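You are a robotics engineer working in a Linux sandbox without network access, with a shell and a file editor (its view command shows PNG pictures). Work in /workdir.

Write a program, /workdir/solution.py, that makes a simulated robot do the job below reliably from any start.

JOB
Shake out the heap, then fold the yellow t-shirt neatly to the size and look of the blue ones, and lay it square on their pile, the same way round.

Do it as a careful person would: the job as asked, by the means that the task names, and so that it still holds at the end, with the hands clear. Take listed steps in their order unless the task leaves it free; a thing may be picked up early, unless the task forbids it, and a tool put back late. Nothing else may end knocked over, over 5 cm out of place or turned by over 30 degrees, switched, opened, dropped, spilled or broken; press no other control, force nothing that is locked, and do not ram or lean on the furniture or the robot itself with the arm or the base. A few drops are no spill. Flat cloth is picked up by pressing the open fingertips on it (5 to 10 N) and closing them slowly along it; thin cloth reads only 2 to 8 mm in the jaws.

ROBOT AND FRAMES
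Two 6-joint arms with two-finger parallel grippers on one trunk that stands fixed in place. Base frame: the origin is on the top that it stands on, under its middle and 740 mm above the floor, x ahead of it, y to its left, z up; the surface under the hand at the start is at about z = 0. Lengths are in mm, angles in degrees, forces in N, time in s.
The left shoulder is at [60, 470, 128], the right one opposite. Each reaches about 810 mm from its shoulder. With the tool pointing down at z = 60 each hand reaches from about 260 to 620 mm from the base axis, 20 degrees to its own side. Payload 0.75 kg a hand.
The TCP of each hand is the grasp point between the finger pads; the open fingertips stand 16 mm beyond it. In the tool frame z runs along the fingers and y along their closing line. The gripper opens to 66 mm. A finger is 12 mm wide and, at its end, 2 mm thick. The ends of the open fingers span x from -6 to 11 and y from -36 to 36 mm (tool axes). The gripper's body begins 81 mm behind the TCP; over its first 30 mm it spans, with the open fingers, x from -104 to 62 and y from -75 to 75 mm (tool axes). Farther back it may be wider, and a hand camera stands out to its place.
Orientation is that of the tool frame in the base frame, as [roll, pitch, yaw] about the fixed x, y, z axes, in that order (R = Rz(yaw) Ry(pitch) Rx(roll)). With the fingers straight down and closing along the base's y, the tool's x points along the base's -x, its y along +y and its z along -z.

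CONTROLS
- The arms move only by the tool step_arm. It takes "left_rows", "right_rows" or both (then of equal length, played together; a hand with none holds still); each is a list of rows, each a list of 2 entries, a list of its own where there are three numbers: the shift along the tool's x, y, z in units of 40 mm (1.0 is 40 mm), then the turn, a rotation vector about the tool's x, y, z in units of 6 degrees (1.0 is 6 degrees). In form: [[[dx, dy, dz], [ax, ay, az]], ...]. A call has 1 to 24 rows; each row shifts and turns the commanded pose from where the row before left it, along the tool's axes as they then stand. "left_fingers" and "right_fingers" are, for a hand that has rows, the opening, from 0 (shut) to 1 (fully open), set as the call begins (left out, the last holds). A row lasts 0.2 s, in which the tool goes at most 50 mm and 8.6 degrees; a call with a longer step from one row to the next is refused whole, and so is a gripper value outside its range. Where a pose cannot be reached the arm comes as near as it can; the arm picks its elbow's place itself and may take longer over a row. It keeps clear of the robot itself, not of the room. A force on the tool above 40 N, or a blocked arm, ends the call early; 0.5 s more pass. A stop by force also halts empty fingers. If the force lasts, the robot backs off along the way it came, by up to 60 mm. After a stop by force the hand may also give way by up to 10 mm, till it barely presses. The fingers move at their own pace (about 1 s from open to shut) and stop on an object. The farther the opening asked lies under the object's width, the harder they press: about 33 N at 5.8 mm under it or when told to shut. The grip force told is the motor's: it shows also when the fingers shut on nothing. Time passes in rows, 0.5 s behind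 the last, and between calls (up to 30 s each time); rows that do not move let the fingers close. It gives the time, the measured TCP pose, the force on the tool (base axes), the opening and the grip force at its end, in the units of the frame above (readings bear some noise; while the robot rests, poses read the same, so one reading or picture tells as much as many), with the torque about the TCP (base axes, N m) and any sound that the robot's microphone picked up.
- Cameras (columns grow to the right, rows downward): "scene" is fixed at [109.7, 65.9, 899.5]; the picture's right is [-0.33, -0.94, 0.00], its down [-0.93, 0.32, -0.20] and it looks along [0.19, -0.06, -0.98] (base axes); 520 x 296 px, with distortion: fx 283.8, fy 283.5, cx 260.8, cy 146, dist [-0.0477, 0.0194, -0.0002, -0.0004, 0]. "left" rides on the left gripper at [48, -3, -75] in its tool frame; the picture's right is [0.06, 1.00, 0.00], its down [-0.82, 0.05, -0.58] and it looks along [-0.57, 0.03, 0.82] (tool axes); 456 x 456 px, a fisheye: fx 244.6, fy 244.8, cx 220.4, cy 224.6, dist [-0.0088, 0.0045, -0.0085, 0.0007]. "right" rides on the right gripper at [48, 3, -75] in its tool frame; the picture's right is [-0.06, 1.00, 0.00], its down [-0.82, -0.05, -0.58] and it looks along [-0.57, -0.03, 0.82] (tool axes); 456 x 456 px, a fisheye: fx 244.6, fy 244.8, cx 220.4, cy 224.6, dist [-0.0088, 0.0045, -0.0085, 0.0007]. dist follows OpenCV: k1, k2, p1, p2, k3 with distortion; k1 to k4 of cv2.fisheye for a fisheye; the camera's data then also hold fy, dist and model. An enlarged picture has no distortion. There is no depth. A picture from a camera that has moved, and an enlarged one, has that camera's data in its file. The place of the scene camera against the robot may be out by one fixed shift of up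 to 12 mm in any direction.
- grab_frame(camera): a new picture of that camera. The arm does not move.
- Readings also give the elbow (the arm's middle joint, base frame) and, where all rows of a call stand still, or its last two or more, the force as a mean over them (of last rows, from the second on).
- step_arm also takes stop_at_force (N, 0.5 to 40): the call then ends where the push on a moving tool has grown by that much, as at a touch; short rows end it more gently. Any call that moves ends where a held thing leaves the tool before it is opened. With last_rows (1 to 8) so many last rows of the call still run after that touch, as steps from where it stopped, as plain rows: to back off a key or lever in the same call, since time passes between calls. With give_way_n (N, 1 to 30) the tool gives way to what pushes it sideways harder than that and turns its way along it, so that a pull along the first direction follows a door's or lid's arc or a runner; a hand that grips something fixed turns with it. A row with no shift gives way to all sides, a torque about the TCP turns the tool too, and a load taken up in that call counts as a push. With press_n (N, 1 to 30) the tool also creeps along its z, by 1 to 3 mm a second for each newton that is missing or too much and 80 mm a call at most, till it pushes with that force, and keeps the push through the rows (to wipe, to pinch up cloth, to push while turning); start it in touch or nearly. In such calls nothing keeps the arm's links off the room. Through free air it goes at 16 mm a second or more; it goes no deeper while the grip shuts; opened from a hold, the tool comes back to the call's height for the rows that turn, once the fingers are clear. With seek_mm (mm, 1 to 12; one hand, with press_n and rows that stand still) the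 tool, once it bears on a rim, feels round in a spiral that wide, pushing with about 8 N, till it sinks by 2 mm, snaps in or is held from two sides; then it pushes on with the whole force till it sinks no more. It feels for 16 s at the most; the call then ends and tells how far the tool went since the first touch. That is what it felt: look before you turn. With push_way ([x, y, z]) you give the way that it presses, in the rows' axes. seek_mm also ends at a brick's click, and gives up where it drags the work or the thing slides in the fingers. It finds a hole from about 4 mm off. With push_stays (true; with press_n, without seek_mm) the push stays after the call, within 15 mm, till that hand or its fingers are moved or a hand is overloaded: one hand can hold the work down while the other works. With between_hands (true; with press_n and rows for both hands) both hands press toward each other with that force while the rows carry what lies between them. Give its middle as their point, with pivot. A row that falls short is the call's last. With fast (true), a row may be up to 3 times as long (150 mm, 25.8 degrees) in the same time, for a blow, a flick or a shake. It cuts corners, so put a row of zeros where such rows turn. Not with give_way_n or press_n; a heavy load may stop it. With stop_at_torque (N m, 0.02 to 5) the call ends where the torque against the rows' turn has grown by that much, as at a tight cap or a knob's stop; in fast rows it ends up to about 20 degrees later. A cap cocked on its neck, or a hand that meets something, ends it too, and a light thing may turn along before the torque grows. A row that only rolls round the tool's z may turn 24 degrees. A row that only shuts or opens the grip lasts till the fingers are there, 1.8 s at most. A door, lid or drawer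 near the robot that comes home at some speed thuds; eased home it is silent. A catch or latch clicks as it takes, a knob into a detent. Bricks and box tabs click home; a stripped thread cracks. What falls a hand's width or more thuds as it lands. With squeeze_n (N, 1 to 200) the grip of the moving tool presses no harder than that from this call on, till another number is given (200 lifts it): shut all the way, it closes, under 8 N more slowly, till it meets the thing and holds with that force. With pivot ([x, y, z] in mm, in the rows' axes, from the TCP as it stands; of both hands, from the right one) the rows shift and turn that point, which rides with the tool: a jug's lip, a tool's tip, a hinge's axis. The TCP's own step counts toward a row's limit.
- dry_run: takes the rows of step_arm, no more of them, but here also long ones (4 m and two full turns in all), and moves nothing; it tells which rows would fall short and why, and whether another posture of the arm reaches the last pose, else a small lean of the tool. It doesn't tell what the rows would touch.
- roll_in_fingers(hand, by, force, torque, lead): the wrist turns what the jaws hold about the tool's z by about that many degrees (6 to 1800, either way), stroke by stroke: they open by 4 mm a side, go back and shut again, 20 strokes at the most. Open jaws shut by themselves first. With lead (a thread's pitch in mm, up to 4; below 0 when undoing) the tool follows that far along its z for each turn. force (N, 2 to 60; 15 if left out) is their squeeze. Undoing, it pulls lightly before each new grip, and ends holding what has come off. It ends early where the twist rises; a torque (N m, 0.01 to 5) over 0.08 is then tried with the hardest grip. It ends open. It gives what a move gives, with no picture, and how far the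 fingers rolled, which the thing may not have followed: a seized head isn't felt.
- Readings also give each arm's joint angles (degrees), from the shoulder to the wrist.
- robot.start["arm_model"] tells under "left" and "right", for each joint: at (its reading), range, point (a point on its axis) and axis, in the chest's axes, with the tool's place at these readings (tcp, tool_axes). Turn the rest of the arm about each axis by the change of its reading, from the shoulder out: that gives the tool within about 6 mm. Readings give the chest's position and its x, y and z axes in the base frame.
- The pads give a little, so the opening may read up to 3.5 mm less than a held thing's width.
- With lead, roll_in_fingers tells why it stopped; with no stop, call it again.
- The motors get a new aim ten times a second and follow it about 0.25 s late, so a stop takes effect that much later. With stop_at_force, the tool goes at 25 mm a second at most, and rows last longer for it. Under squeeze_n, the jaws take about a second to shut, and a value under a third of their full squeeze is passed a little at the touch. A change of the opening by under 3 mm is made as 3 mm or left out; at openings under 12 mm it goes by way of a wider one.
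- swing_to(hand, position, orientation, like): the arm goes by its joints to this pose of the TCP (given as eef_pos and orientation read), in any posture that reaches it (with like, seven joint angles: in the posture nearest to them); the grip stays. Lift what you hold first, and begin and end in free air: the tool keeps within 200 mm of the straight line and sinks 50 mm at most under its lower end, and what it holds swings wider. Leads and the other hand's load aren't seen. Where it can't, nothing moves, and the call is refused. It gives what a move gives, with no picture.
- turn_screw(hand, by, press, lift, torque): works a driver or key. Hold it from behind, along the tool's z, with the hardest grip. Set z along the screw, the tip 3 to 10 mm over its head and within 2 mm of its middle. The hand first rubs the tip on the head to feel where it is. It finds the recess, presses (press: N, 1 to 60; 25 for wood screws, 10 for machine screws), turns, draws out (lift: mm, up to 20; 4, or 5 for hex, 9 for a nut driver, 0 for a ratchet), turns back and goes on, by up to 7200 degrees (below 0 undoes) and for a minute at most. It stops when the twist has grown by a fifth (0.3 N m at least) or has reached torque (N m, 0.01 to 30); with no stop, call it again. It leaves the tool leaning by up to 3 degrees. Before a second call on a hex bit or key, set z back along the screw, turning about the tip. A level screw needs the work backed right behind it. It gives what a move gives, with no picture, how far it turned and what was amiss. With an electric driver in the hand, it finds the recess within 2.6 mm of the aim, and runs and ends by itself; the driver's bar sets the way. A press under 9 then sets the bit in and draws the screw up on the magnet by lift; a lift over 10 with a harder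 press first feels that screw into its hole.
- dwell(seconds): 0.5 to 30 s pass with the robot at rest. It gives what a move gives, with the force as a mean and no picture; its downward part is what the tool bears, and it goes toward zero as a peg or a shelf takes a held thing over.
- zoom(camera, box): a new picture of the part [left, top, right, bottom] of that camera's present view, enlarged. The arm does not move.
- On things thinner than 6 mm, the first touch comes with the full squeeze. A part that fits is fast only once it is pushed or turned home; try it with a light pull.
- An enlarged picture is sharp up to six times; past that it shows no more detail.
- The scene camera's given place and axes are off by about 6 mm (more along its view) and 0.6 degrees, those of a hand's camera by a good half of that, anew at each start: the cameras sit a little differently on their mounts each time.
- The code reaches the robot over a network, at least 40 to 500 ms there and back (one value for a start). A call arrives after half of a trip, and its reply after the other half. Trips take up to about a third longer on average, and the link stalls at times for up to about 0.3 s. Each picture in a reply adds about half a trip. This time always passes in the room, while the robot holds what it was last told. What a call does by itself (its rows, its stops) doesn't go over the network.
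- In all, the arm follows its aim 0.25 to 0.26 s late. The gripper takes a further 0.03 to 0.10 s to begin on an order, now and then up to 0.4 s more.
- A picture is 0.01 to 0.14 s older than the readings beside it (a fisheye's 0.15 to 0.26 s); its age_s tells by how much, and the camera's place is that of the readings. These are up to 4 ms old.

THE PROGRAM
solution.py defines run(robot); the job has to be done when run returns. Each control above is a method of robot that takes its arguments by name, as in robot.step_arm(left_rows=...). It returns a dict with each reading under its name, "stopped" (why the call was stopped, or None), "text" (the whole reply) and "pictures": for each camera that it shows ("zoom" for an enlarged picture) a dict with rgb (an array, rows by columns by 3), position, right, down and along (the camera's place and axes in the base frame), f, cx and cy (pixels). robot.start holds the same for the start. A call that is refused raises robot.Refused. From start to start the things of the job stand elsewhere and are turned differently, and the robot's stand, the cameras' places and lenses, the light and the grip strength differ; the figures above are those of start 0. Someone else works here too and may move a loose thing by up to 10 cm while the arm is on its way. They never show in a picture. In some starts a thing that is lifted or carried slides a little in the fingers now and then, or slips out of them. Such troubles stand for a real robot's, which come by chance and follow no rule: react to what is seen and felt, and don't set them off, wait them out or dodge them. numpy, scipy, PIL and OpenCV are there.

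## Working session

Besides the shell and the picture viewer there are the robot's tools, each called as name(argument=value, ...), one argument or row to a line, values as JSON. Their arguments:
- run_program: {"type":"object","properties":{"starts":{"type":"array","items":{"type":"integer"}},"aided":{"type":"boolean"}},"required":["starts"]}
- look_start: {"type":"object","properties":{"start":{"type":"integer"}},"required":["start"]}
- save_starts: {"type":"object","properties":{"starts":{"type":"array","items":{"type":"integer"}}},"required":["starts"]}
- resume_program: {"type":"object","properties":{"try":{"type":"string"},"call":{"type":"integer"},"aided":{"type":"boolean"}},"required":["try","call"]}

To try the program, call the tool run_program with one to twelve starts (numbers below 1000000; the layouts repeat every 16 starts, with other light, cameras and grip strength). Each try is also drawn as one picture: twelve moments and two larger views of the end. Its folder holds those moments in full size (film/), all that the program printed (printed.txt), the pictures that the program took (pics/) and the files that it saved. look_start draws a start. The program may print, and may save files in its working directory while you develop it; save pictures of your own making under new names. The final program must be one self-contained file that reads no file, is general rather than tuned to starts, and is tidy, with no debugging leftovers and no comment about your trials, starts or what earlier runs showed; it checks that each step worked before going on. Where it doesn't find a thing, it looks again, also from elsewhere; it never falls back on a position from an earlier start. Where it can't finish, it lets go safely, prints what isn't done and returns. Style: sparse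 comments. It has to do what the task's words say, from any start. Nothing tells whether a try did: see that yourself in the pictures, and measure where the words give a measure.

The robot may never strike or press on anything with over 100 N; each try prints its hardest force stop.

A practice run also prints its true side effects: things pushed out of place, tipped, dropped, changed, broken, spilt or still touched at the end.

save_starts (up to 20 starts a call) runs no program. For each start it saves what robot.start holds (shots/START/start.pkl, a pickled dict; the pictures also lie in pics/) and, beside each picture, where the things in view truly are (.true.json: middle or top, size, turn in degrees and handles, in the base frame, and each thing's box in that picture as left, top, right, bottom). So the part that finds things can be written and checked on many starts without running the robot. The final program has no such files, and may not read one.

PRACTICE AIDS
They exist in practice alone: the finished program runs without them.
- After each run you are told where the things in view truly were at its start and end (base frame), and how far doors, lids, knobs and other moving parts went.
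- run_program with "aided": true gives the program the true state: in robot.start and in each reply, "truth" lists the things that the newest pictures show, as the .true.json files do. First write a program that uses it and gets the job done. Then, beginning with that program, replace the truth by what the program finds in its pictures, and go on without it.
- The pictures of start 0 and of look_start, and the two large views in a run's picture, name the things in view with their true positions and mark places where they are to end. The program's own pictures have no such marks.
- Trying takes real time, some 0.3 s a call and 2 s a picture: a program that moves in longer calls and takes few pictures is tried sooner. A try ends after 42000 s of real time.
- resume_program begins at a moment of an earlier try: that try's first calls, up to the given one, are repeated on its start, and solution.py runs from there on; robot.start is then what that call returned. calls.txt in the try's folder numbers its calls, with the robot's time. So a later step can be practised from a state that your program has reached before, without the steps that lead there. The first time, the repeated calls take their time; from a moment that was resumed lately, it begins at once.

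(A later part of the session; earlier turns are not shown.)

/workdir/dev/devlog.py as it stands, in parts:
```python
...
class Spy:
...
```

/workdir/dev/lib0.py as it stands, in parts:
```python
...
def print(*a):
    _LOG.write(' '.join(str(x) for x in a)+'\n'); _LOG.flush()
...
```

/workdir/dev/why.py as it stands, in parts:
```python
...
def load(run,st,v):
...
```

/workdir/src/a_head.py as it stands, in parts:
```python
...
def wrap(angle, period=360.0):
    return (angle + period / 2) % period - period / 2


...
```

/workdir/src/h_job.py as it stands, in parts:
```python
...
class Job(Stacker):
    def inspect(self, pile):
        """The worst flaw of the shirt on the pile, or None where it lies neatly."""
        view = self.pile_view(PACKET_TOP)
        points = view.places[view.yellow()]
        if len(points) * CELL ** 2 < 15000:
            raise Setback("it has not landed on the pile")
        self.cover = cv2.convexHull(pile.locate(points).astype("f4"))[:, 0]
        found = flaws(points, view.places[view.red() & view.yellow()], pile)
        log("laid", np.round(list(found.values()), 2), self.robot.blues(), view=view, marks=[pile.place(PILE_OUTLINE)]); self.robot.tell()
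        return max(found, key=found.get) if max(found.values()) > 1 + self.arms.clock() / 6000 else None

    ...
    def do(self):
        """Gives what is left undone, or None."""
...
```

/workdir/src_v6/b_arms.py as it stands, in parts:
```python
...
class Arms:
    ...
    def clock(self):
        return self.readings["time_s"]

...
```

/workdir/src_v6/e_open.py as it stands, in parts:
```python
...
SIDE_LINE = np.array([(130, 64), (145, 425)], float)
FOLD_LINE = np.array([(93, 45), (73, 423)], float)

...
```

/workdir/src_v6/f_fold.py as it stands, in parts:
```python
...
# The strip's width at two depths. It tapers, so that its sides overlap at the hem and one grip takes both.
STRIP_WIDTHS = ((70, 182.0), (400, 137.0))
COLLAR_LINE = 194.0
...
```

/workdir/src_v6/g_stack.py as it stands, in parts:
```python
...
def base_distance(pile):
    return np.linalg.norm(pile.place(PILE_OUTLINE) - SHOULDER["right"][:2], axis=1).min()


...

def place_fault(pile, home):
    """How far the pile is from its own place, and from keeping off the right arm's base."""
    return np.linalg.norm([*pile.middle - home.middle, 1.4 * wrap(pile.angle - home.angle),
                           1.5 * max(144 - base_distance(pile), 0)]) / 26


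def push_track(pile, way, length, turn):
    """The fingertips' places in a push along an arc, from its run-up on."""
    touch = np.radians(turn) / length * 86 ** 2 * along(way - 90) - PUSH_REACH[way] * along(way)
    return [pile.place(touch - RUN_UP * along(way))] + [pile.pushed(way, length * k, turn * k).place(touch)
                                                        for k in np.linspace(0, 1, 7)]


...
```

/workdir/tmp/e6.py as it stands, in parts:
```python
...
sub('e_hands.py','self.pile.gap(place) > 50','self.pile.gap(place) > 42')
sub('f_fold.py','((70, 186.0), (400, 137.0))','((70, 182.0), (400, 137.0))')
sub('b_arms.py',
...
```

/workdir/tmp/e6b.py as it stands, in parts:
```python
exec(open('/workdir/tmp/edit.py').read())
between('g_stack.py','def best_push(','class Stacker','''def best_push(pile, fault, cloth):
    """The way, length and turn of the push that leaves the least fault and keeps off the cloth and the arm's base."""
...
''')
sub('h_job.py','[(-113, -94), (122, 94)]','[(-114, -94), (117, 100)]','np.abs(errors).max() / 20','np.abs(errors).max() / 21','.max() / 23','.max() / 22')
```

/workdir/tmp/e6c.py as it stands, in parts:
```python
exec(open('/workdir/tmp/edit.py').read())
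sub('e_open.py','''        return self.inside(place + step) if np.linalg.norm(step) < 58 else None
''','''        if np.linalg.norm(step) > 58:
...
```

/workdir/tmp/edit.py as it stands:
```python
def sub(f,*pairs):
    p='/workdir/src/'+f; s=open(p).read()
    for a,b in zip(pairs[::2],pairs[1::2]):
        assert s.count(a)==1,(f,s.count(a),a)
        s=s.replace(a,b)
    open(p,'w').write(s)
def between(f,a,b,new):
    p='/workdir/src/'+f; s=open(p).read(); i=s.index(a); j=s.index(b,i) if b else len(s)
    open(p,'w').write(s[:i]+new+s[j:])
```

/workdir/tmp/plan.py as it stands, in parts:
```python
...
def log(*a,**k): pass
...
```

View /workdir/tmp/m.png

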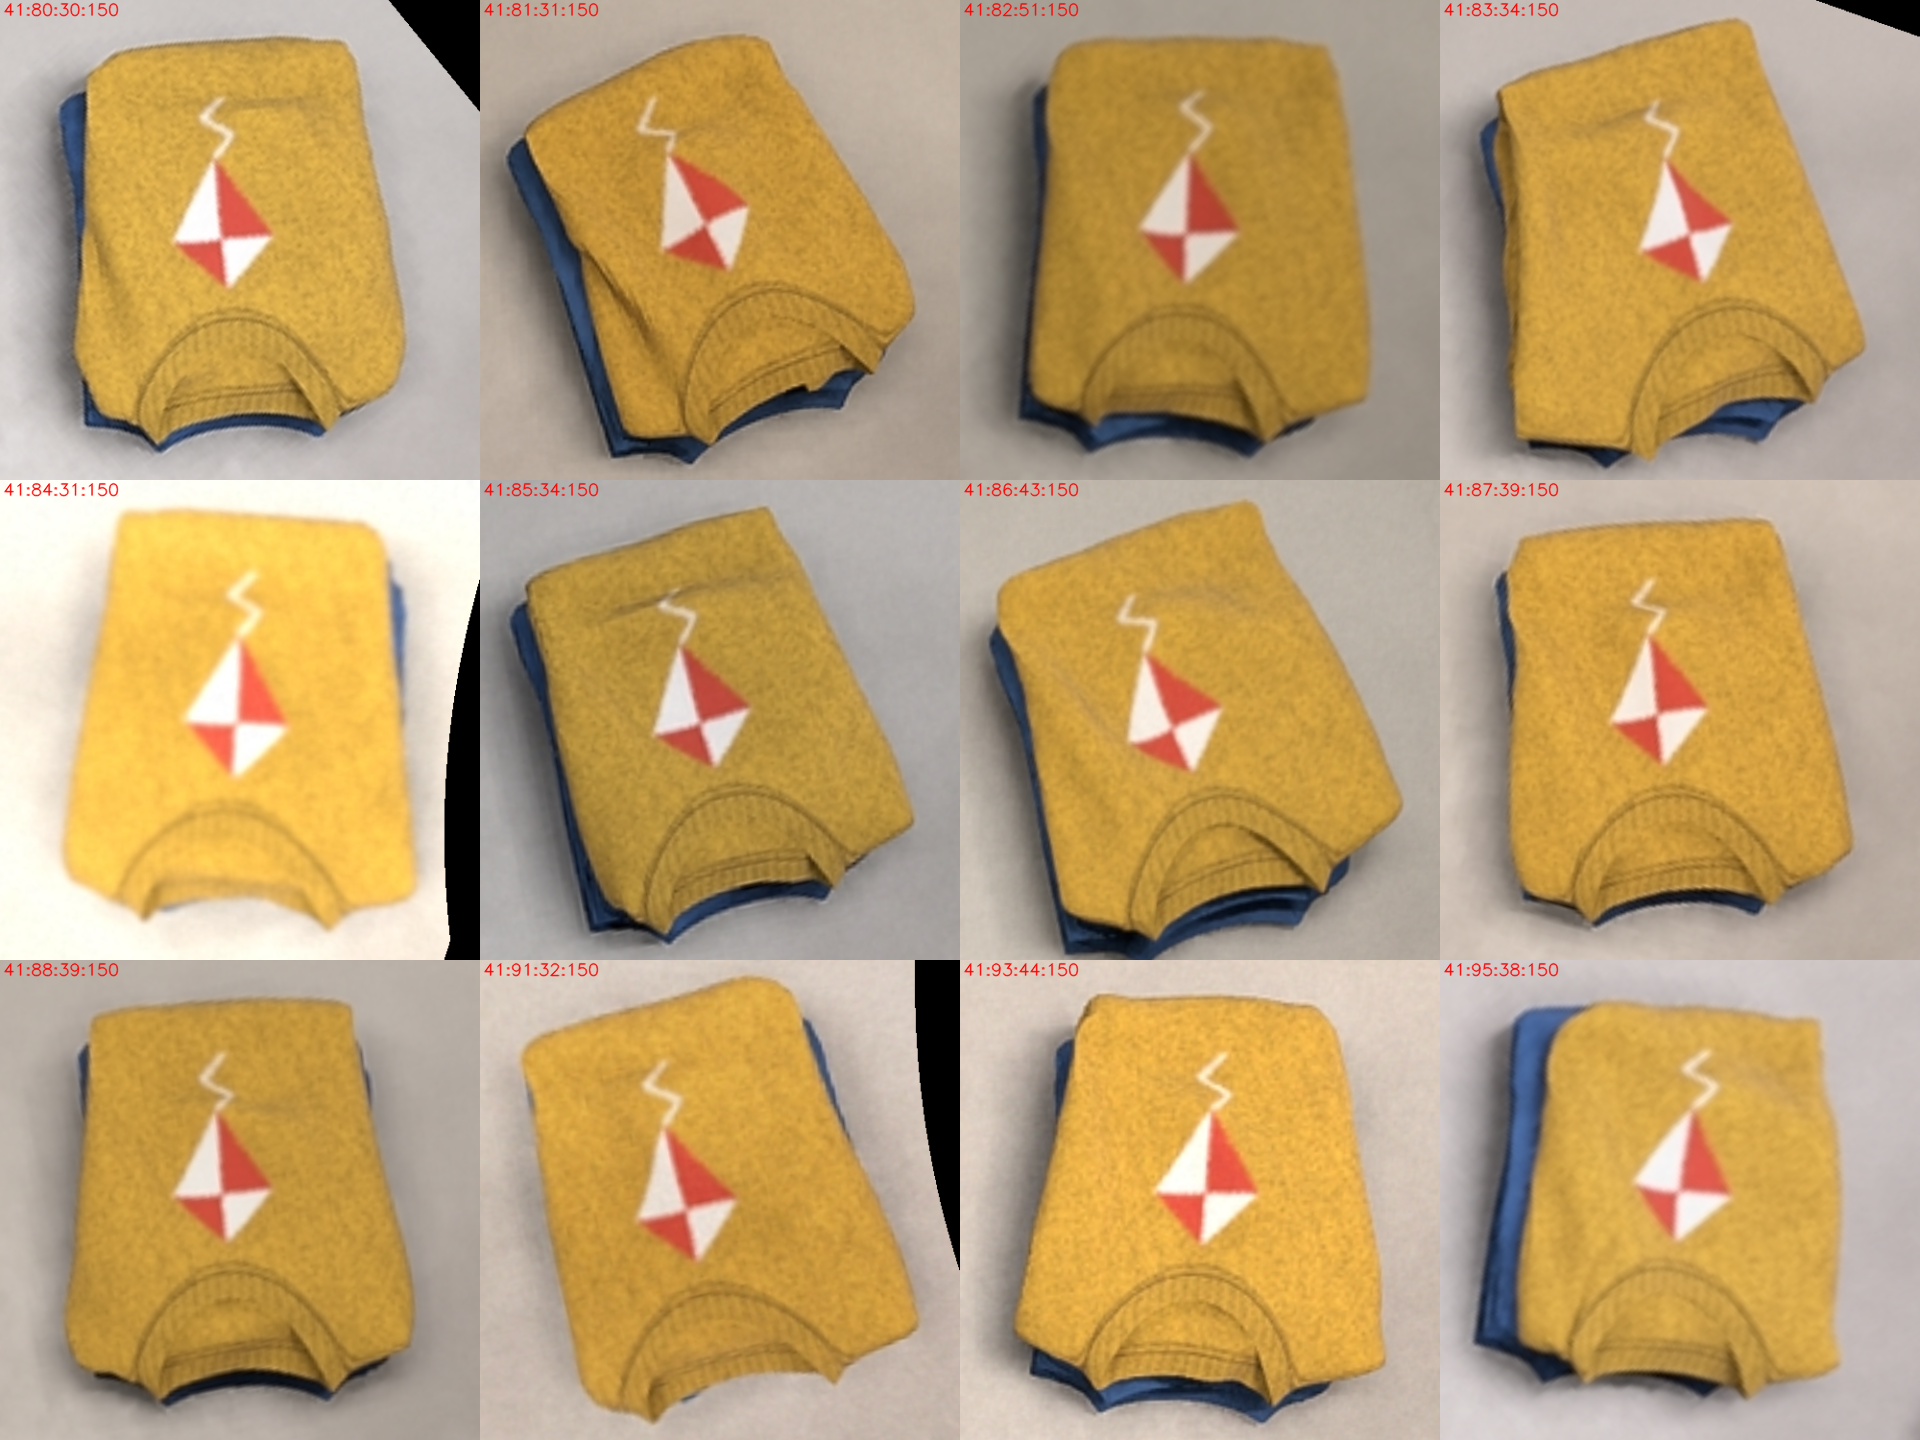

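```bash
cd /workdir; grep -n -A70 "push 90 126" runs/041_start88/log.txt | grep -v truth | cut -c1-170; grep -A40 "laid" runs/041_start95/log.txt | grep -v truth | cut -c1-170; grep sight runs/041_start88/log.txt | tail -4
```

```text
124:push 90 126 -38
125-  [114 t=214.2 +2] 12r  R[ 318 -457  119] F[1 0 3] w65.9 g0.0 
126-  [116 t=216.4 +1] 7r  R[ 320 -456   27] F[ 1 -2  3] w65.9 g0.0 
127-  [117 t=219.8 +4] 14r  R[ 203 -285   24] F[ 4  0 -2] w65.9 g0.0 
128-SETBACK right hand out of reach, approached as far as the arm can
129-  [118 t=221.3 +1] 2r  L[271 483 183] F[-3 -2 -4] w39.8 g0.1 R[ 202 -286   24] F[ 5  2 -1] w40.2 g0.0 
130-  [119 t=225.1 +2] 16r  R[ 277 -510  226] F[-4  2 -4] w40.2 g0.0 
131-<v30> pile [ 229. -170.] 0 0.978 1.0 [([245.0, -175.0, 31.0], 0.0), ([235.0, -177.0, 10.0], -3.0)]
132-push 0 30 -1
133-  [121 t=230.0 +3] 19r  R[  59 -178  120] F[-1  1  2] w65.9 g0.1 
134-  [123 t=232.2 +1] 7r  R[  58 -176   29] F[0 1 2] w65.9 g0.0 
135-  [124 t=234.0 +2] 6r  R[ 142 -176   22] F[-2  6 -2] w65.9 g0.1 
136-  [125 t=235.5 +1] 4r  R[ 112 -179  151] F[ 0 -1 -4] w65.9 g0.0 
137-  [126 t=239.9 +2] 19r  R[ 276 -510  226] F[-4  2 -4] w65.9 g0.2 
138-<v31> pile [ 261. -170.] 4 0.972 1.0 [([275.0, -174.0, 31.0], 6.0), ([263.0, -181.0, 10.0], 3.0)]
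139-<v32> bare [ 260. -170.] 5 0.974
140-<v33> half 220 [193, 166] 4.8 -79
142-  [130 t=244.1 +2] 14r  L[243 -20  51] F[ 2 -2  3] w46.0 g0.0 R[364   7  60] F[-3 -3  2] w46.0 g0.2 
143-<v34> sight left [222.  -6.] [-1.39173101 -9.90268069] 0.99 [  6.2 -16.3   3.5]
144-<v35> sight right [328.  19.] [ 0.06979899 -1.99878165] 0.998 [ 14.1 -11.7   5.3]
145-  [133 t=245.8 +9] 3r  L[223 -18  23] F[ 0 -2  2] w46.0 g0.0 R[350   5  30] F[ -9 -11   0] w46.0 g0.4 
146-  [134 t=247.3 +21] 4r P L[223 -18  19] F[ 0 -7 10] w45.2 g0.1 R[350   8  28] F[ 6  5 12] w46.0 g0.1 
147-  [135 t=249.0 +27] 5r P L[222   4  19] F[  2 -10   6] w5.5 g30.7 R[346  28  29] F[ -6 -10   5] w6.6 g30.7 
148-  [136 t=251.2 +34] 8r  L[207  65 269] F[ 1  1 -4] w5.1 g30.4 R[334  78 259] F[ 2  3 -1] w5.9 g31.3 
149-  [137 t=255.5 +55] 18r  L[ 144 -114  280] F[-2  3  1] w4.7 g30.8 R[ 158 -253  282] F[3 3 4] w5.5 g31.3 
151-  [139 t=258.9 +51] 13r  L[ 349 -102   76] F[ 0 -2  5] w5.1 g30.9 R[ 362 -234   72] F[-7 -2  6] w5.9 g30.6 
152-<v36> held 0.924 [-7.  2.  1.]
154-  [143 t=260.8 +21] 2r  L[352 -98  72] F[-3  6  3] w29.6 g0.0 R[ 365 -234   71] F[-4  0  1] w29.6 g0.1 
155-  [144 t=262.1 +19] 3r  L[383 -94  89] F[-1 -1 -4] w30.0 g0.1 R[ 398 -233  107] F[-1  0 -4] w29.6 g0.0 
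156-  [145 t=263.3 +11] 3r  L[346  -9 166] F[ 5 -9  2] w30.0 g0.1 R[ 364 -322  174] F[5 1 2] w29.6 g0.0 
157-  [146 t=266.9 +2] 15r  L[274 494 185] F[4 0 2] w30.0 g0.1 R[ 283 -505  222] F[5 0 1] w29.6 g0.1 
158-<v39> laid [0.4  0.41 0.71 0.1  0.09 0.   0.3 ] [([275.0, -174.0, 31.0], 6.0), ([263.0, -181.0, 10.0], 3.0)]
160-<v40> pile [ 260. -169.] 5 0.954 1.0 [([275.0, -174.0, 31.0], 6.0), ([263.0, -181.0, 10.0], 3.0)]
161-push 270 120 11
162-  [149 t=270.7 +2] 12r  R[245 -19 114] F[ -5 -14  -4] w65.9 g0.1 
163-  [151 t=273.0 +1] 7r  R[244 -15  23] F[ 0 -2  2] w65.9 g0.0 
164-  [152 t=275.8 +24] 11r  R[ 250 -192   18] F[2 7 0] w65.9 g0.0 
165-  [153 t=277.3 +17] 4r  R[ 244 -164  144] F[-1  0 -3] w65.9 g0.0 
166-  [154 t=279.9 +2] 10r  R[ 278 -505  221] F[-4  1 -4] w65.9 g0.0 
167-<v41> pile [ 284. -279.] 23 0.939 1.0 [([300.0, -282.0, 31.0], 25.0), ([291.0, -288.0, 10.0], 21.0)]
168-push 180 30 8
169-  [156 t=282.7 +2] 9r  R[ 443 -187  112] F[-11  -8  -2] w65.9 g0.0 
170-  [158 t=285.0 +1] 7r  R[ 446 -183   24] F[2 1 3] w65.9 g0.0 
171-  [159 t=286.9 +13] 6r  R[ 359 -206   19] F[7 5 3] w65.9 g0.1 
172-  [160 t=288.3 +7] 4r  R[ 383 -189  140] F[-1  0 -4] w65.9 g0.0 
173-  [161 t=290.5 +2] 8r  R[ 282 -505  224] F[ 4 -1  2] w65.9 g0.1 
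174-<v42> pile [ 256. -294.] 31 0.933 1.0 [([272.0, -299.0, 31.0], 33.0), ([265.0, -302.0, 10.0], 29.0)]
175-END None
<v38> laid [0.73 0.37 0.52 0.15 0.27 0.21 0.42] [([237.0, -175.0, 31.0], -3.0), ([227.0, -174.0, 10.0], -5.0)]
<v39> pile [ 232. -175.] -4 0.931 1.0 [([237.0, -175.0, 31.0], -3.0), ([227.0, -174.0, 10.0], -5.0)]
push 270 114 17
  [140 t=298.3 +2] 12r  R[217 -10 111] F[ -4 -12  -3] w65.5 g0.1 
  [142 t=301.2 +1] 7r  R[216  -8  21] F[-1 -2  2] w65.5 g0.1 
  [143 t=304.3 +23] 11r  R[ 188 -181   16] F[ 0  6 -1] w65.5 g0.0 
  [144 t=306.0 +4] 4r  R[ 183 -154  145] F[ 0  0 -4] w65.5 g0.1 
  [145 t=308.9 +2] 10r  R[ 260 -495  219] F[-4  0 -4] w65.5 g0.1 
<v40> pile [ 242. -286.] 16 0.916 1.0 [([246.0, -282.0, 31.0], 19.0), ([237.0, -291.0, 10.0], 17.0)]
push 270 12 -4
  [147 t=312.6 +2] 10r  R[ 224 -116  114] F[-1 -4  0] w65.5 g0.1 
  [149 t=315.5 +1] 7r  R[ 225 -112   23] F[1 1 2] w65.5 g0.0 
  [150 t=317.4 +3] 5r  R[ 243 -171   16] F[0 9 1] w65.5 g0.0 
  [151 t=319.1 +11] 4r  R[ 242 -150  141] F[ 0  0 -4] w65.5 g0.1 
  [152 t=322.0 +1] 10r  R[ 262 -494  219] F[-5  1 -4] w65.5 g0.2 
<v41> pile [ 244. -293.] 15 0.917 1.0 [([248.0, -290.0, 31.0], 18.0), ([239.0, -299.0, 10.0], 16.0)]
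push 270 12 -4
  [154 t=325.6 +2] 10r  R[ 229 -123  115] F[-1 -4  1] w65.5 g0.0 
  [156 t=328.4 +1] 7r  R[ 230 -119   23] F[0 0 3] w65.5 g0.1 
  [157 t=330.3 +3] 5r  R[ 249 -181   17] F[2 9 0] w65.5 g0.2 
  [158 t=332.0 +10] 4r  R[ 247 -155  144] F[ 0  0 -3] w65.5 g0.0 
  [159 t=334.9 +2] 10r  R[ 258 -497  218] F[-4  1 -4] w65.5 g0.1 
<v42> pile [ 247. -303.] 13 0.918 1.0 [([251.0, -300.0, 31.0], 17.0), ([241.0, -309.0, 10.0], 15.0)]
END None
<v24> sight right [392. -83.] [ 2.10193098 -1.89258716] 0.997 [14.  -9.6  5.3]
<v26> sight right [ 223. -102.] [-2.13837964  3.92776431] 0.996 [11.9 -7.7  5.3]
<v34> sight left [222.  -6.] [-1.39173101 -9.90268069] 0.99 [  6.2 -16.3   3.5]
<v35> sight right [328.  19.] [ 0.06979899 -1.99878165] 0.998 [ 14.1 -11.7   5.3]
```

View /workdir/runs/041_start95/film.png

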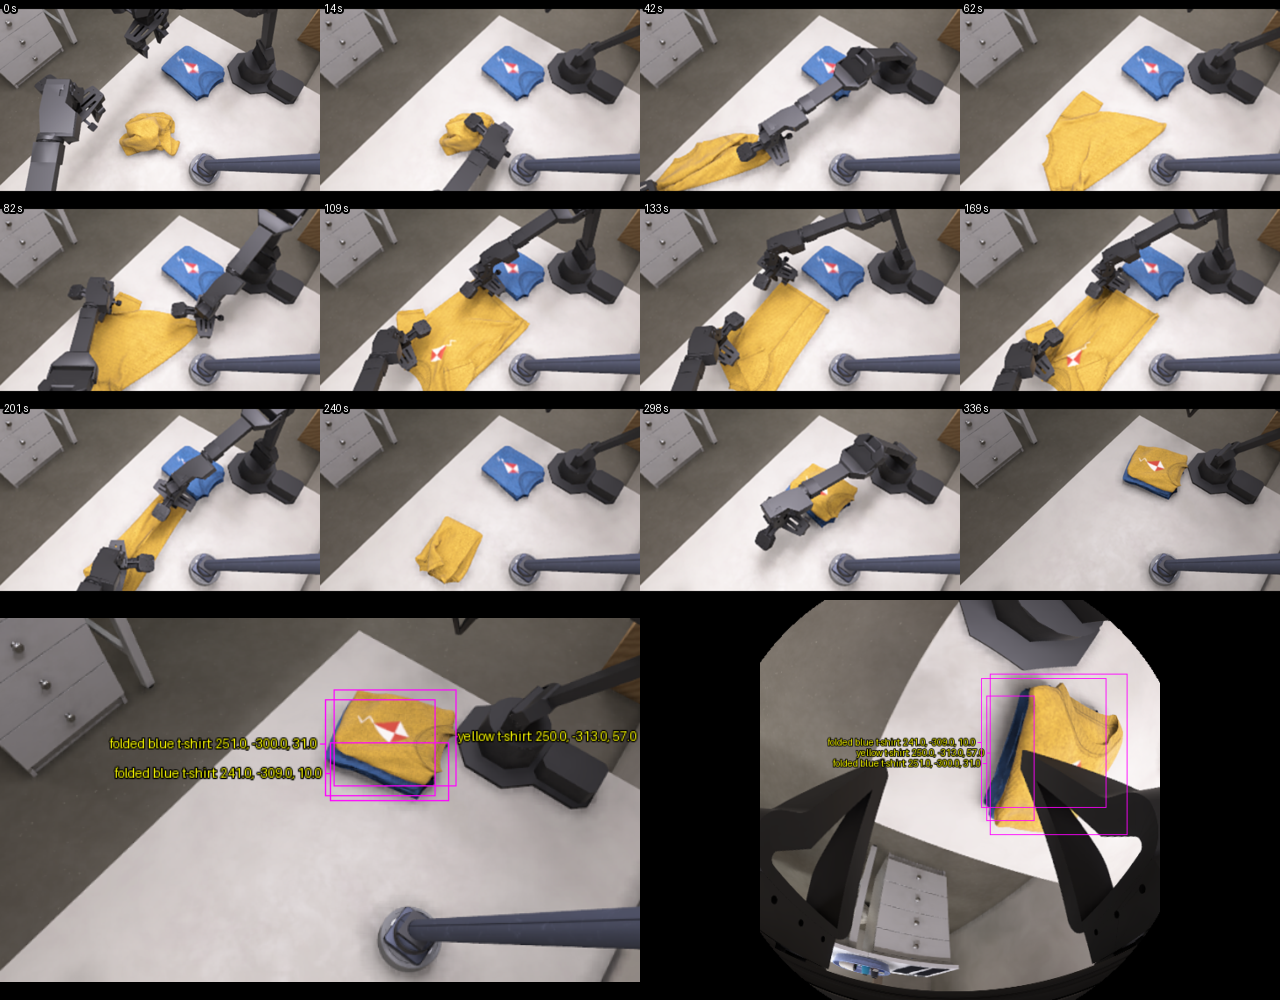

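```bash
cd /workdir; python3 - <<'E'
import pickle
R=pickle.load(open('runs/041_start93/rec.pkl','rb'))
for t in R[-1]['truth']: print(t)
E
cat dev/zall.py dev/zoomv.py; cat dev/held.py; grep -h "held" runs/041_*/log.txt | grep -v stopped
```

```text
{'name': 'yellow t-shirt', 'centre': [291.0, -320.0, 56.0], 'corners': [[405.0, -356.0, 56.0], [382.0, -227.0, 57.0], [186.0, -232.0, 46.0], [211.0, -436.0, 52.0]], 'top_z': 81.0, 'own_corners': [[213.0, -366.0, 51.0], [194.0, -273.0, 47.0], [232.0, -350.0, 70.0], [227.0, -332.0, 47.0]], 'lies_open': 0.28, 'neck': [182.0, -331.0, 49.0]}
{'name': 'folded blue t-shirt', 'centre': [279.0, -319.0, 31.0], 'size': [189.0, 229.0, 21.0], 'yaw': 99.0, 'tilt': 0, 'foot_top_z': [21.0, 42.0]}
{'name': 'folded blue t-shirt', 'centre': [267.0, -329.0, 10.0], 'size': [189.0, 229.0, 21.0], 'yaw': 97.0, 'tilt': 0, 'foot_top_z': [-2.0, 22.0]}
import subprocess,glob,re,sys
# usage: zall.py run tag index half
args=[]
for d in sorted(glob.glob('/workdir/runs/%03d_*'%int(sys.argv[1])),key=lambda d:int(d.split('start')[-1])):
    s=d.split('start')[-1]; fs=sorted(glob.glob(d+'/v*_%s.png'%sys.argv[2]),key=lambda f:int(re.search(r'v(\d+)_',f).group(1)))
    for f in eval('fs[%s]'%sys.argv[3]): args.append(f"{sys.argv[1]}:{s}:{int(re.search(r'v(\d+)_',f).group(1))}:{sys.argv[4]}")
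subprocess.run(['python3','/workdir/dev/zoomv.py']+args)
import sys,pickle,glob,cv2,numpy as np
for f in ('a_head','c_view'): exec(open(f'/workdir/src/{f}.py').read())
CELL=0.6
# usage: zoomv.py run:start:v[:half] ...   enlarged top views around the yellow shirt
ims=[]
for a in sys.argv[1:]:
    run,st,v,*r=a.split(':'); R=pickle.load(open('/workdir/runs/%03d_start%s/rec.pkl'%(int(run),st),'rb'))
    p=[x for x in R if x['v']==int(v)-1][-1]['pic']; V=TopView(p,(-50,600,-560,500),10.); c=V.places[V.yellow()]; c=(c.min(0)+c.max(0))/2; h=int(r[0]) if r else 140
    im=TopView(p,(c[0]-h,c[0]+h,c[1]-h,c[1]+h),10.).rgb[::-1,::-1,::-1]; im=cv2.resize(im,(480,480),interpolation=cv2.INTER_AREA); cv2.putText(im,a,(3,15),0,.55,(0,0,255),1,cv2.LINE_AA); ims.append(im)
n=min(4,len(ims))
while len(ims)%n: ims.append(np.zeros_like(ims[0]))
cv2.imwrite('/workdir/tmp/m.png',np.vstack([np.hstack(ims[i:i+n]) for i in range(0,len(ims),n)]))
import sys,pickle,glob,re,cv2,numpy as np,ast
for f in ('a_head','c_view','d_shirt','d_tpile'): exec(open(f'/workdir/src/{f}.py').read())
ims=[]
for run in sys.argv[1:]:
  for d in sorted(glob.glob('/workdir/runs/%03d_*'%int(run)),key=lambda d:int(d.split('start')[-1])):
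    L=open(d+'/log.txt').read().split('\n'); R=pickle.load(open(d+'/rec.pkl','rb'))
    for i,l in enumerate(L):
        m=re.match(r'<v\d+> pile \[([^\]]*)\] (\S+)',l)
        if m: pile=Pile(*np.array(m.group(1).split(),float),float(m.group(2)))
        m=re.match(r'<v(\d+)> held',l)
        if not m: continue
        rec=[x for x in R if x['v']==int(m.group(1))-1][-1]
        view=TopView(rec['pic'],around(pile.middle,220),PACKET_TOP)
        known=view.seen&(pile.locate(view.places)[...,0]<15); cloth=view.yellow()&known
        def score(v): return overlap(paint([Pile(*v).place(PILE_OUTLINE)],known.shape,view.origin,CELL)&known,cloth)
        fit,v=climb(score,[*pile.middle,pile.angle],(8,8,4),150); sh=Pile(*v)
        def score2(v): return overlap(paint([pile.place(PILE_OUTLINE+v)],known.shape,view.origin,CELL)&known,cloth)
        fit2,v2=climb(score2,[0,0],(8,8),100)
        red=pile.locate(view.places[view.red()&view.yellow()].mean(0))
        out=f"{run} {d.split('start')[-1]} fit {fit:.3f} back {pile.locate(sh.place((-90,0))).round()+(90,0)} ang {v[2]-pile.angle:.0f} | shift {v2.round()} {fit2:.3f} red {red.round()}"
        T=rec['truth']
        if T:
            b=[t for t in T if 'blue' in t['name']]; y=[t for t in T if 'yellow' in t['name']]
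            if b and y:
                top=max(b,key=lambda t:t['centre'][2]); tp=Pile(*top['centre'][:2],top['yaw']-90); y=y[0]
                c=tp.locate(np.array(y['corners'])[:,:2]); back=c[np.argsort(c[:,0])[:2]].mean(0); front=c[np.argsort(c[:,0])[2:]].mean(0)
                out+=f" || true neck {tp.locate(y['neck'][:2]).round()} back {back.round()} front {front.round()} pile ang err {pile.angle-tp.angle:.0f}"
        print(out)
<v27> held 0.949 [ 1.  1. -0.]
<v27> held 0.959 [ 2. 12. -6.]
<v28> held 0.948 [ 0. -2.  2.]
<v47> held 0.896 [-18.   5.  -7.]
<v48> held 0.902 [ 1.  4. -1.]
<v30> held 0.928 [-3. -4.  5.]
<v31> held 0.89 [-1.  2.  8.]
<v27> held 0.97 [ -4. -10.   3.]
<v28> held 0.944 [2. 1. 1.]
<v31> held 0.943 [-0. -0. -0.]
<v39> held 0.921 [-12.  12.  -5.]
<v40> held 0.911 [ 1. -2.  0.]
<v35> held 0.954 [-4. 10. -5.]
<v36> held 0.922 [-2. -3. -2.]
<v36> held 0.924 [-7.  2.  1.]
<v29> held 0.973 [-8. -3. -1.]
<v40> held 0.89 [-1.  9. -3.]
<v41> held 0.872 [-1. -1.  2.]
<v35> held 0.966 [-8. -8. -1.]
```

```bash
cd /workdir; python3 dev/zall.py 41 half 1: 150
```

```text
(no output)
```

View /workdir/tmp/m.png

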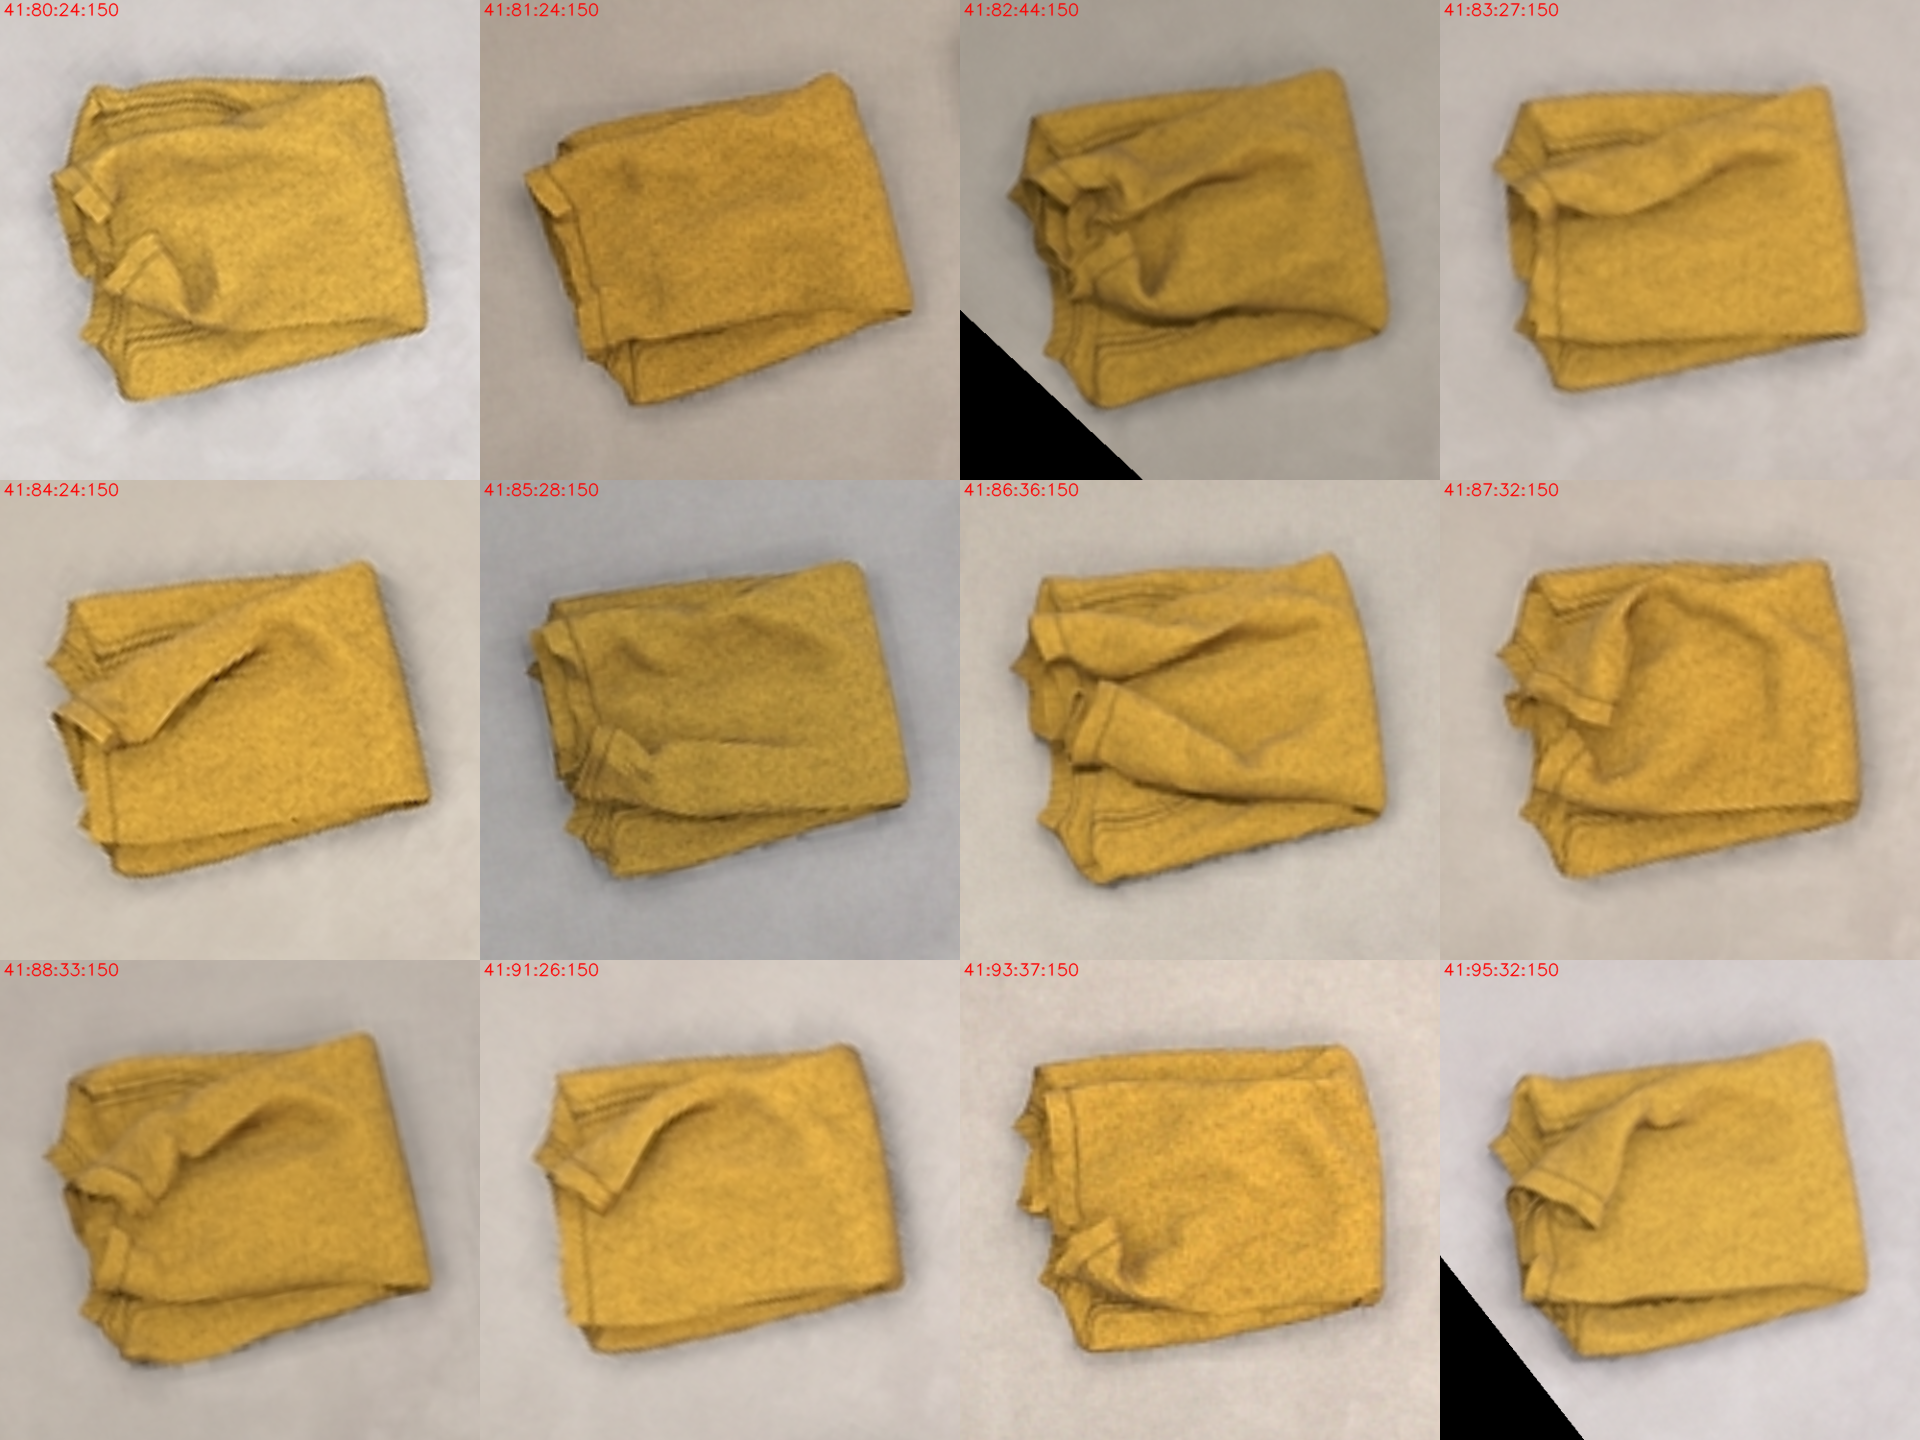

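```bash
cd /workdir; cat > tmp/e7.py <<'E'
exec(open('/workdir/tmp/edit.py').read())
between('g_stack.py','def place_fault(','def push_track','''def place_fault(pile, home):
    """How far the pile is from its own place; straying toward the right arm's base counts more."""
    nearer = min(base_distance(home) + 6, 160) - base_distance(pile)
    return np.linalg.norm([*pile.middle - home.middle, 1.7 * wrap(pile.angle - home.angle), 1.5 * max(nearer, 0)]) / 26


''')
sub('f_fold.py','((70, 182.0), (400, 137.0))','((70, 179.0), (400, 141.0))')
sub('e_open.py','FOLD_LINE = np.array([(93, 45), (73, 423)]','FOLD_LINE = np.array([(89, 45), (73, 423)]')
sub('h_job.py','1 + self.arms.clock() / 6000','0.8 + self.arms.clock() / 3000')
E
python3 tmp/e7.py; python3 dev/plan.py | cut -c1-200; python3 dev/flaw.py 38 | cut -c1-70
cat > dev/x20.py <<'E'
TIME_LIMIT=1050.0
class Forced(Job):
    done=0
    def inspect(self,pile):
        flaw=Job.inspect(self,pile); self.done+=1
        return flaw or ("forced" if self.done==1 else None)
def run(robot):
    undone=Forced(Spy(robot)).do(); log("END",undone); print("END",undone)
E
bash dev/build.sh x20; rm -rf src_v7; cp -r src src_v7
```

```text
0 [ 310. -349.] 3.0 base 154 push [ 90. 150.   9.] start 268 -> [ 290. -200.] 12 0.0 back [270. 144.  -9.] [-0.  6.] 0 0.31 0.3
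1 [ 339. -425.] -9.0 base 160 push [ 90. 228.  27.] start 291 -> [ 320. -198.] 18 0.0 back [270. 228. -27.] [0. 0.] 0 0.02 0.2
2 [ 305. -359.] 25.0 base 161 push [ 90. 180. -27.] start 294 -> [ 269. -183.] -2 0.0 back [270. 180.  27.] [-0.  0.] 0 0.0 0.2
3 [ 325. -299.] 21.0 base 195 push [90. 96. -6.] start 314 -> [ 295. -208.] 15 0.0 back [270.  96.   6.] [0. 0.] 0 0.0 0.2
4 [ 308. -346.] 27.0 base 170 push [ 90. 168. -25.] start 301 -> [ 266. -183.] 2 0.0 back [270. 168.  25.] [0. 0.] 0 0.0 0.2
5 [ 330. -344.] -5.0 base 176 push [ 90. 150.  22.] start 277 -> [ 314. -195.] 17 0.0 back [270. 150. -22.] [0. 0.] 0 0.0 0.3
6 [ 305. -332.] -24.0 base 162 push [ 90. 138.  41.] start 219 -> [ 313. -194.] 17 0.0 back [270. 138. -41.] [0. 0.] 0 0.0 0.3
7 [ 304. -425.] 10.0 base 142 push [ 90. 234.  -7.] start 287 -> [ 278. -192.] 3 0.01 back [270. 234.   7.] [-0.  0.] 0 0.35 0.2
8 [ 268. -294.] 33.0 base 157 push [ 90. 126. -38.] start 260 -> [ 237. -172.] -5 0.4 back [270. 126.  38.] [0. 0.] 0 0.18 0.2
9 [ 307. -360.] -4.0 base 148 push [ 90. 168.  15.] start 252 -> [ 297. -192.] 11 0.0 back [270. 162. -15.] [0. 6.] 1 0.29 0.3
10 [ 283. -318.] 28.0 base 155 push [ 90. 132. -32.] start 267 -> [ 255. -189.] -4 0.0 back [270. 132.  32.] [-0.  0.] 0 0.27 0.3
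11 [ 316. -422.] -11.0 base 137 push [ 90. 222.  27.] start 264 -> [ 307. -200.] 16 0.0 back [270. 216. -26.] [1. 6.] 1 0.32 0.2
12 [ 323. -369.] -18.0 base 157 push [ 90. 174.  37.] start 247 -> [ 322. -195.] 19 0.0 back [270. 174. -37.] [0. 0.] 0 0.17 0.3
13 [ 273. -326.] 3.0 base 136 push [ 90. 144.  -4.] start 217 -> [ 271. -182.] -1 0.0 back [270. 138.   4.] [-0.  6.] 0 0.31 0.3
14 [ 325. -353.] -2.0 base 166 push [ 90. 156.  19.] start 278 -> [ 305. -198.] 17 0.0 back [270. 156. -19.] [0. 0.] 0 0.0 0.3
15 [ 254. -301.] -4.0 base 133 push [ 90. 108.   3.] start 188 -> [ 258. -193.] -1 0.0 back [270. 102.  -3.] [0. 6.] 0 0.25 0.3
edges size square askew bulge collar front
38  65 v31 0.88 1.00 0.82 0.94 0.18 0.21 0.32 BAD [-114 -113] [115 104
38  66 v46 0.55 0.27 0.62 0.11 0.34 0.32 0.76 ok  [-120  -84] [105 104
38  69 v30 0.90 0.84 0.75 0.10 0.30 0.32 0.19 ok  [-116  -94] [116 119
38  70 v43 0.60 0.53 0.82 0.26 0.22 0.53 0.20 ok  [-114  -93] [120 113
38  71 v41 0.14 0.26 0.76 0.07 0.12 0.63 0.45 ok  [-111  -91] [114 103
38  72 v46 0.50 0.32 0.69 0.01 0.08 0.32 0.41 ok  [-120  -96] [107 105
38  73 v30 0.35 0.29 0.56 0.29 0.21 0.11 0.37 ok  [-107  -94] [122  94
38  74 v39 0.31 0.30 0.69 0.37 0.19 0.00 0.28 ok  [-111  -94] [121 106
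38  76 v30 0.36 0.64 0.62 0.12 0.37 0.11 0.11 ok  [-117 -100] [117 108
38  77 v39 0.50 0.35 0.85 0.09 0.53 0.53 0.16 ok  [-118  -86] [107 101
38  78 v32 0.74 0.56 0.52 0.04 0.38 0.21 0.67 ok  [-115  -97] [107  84
```

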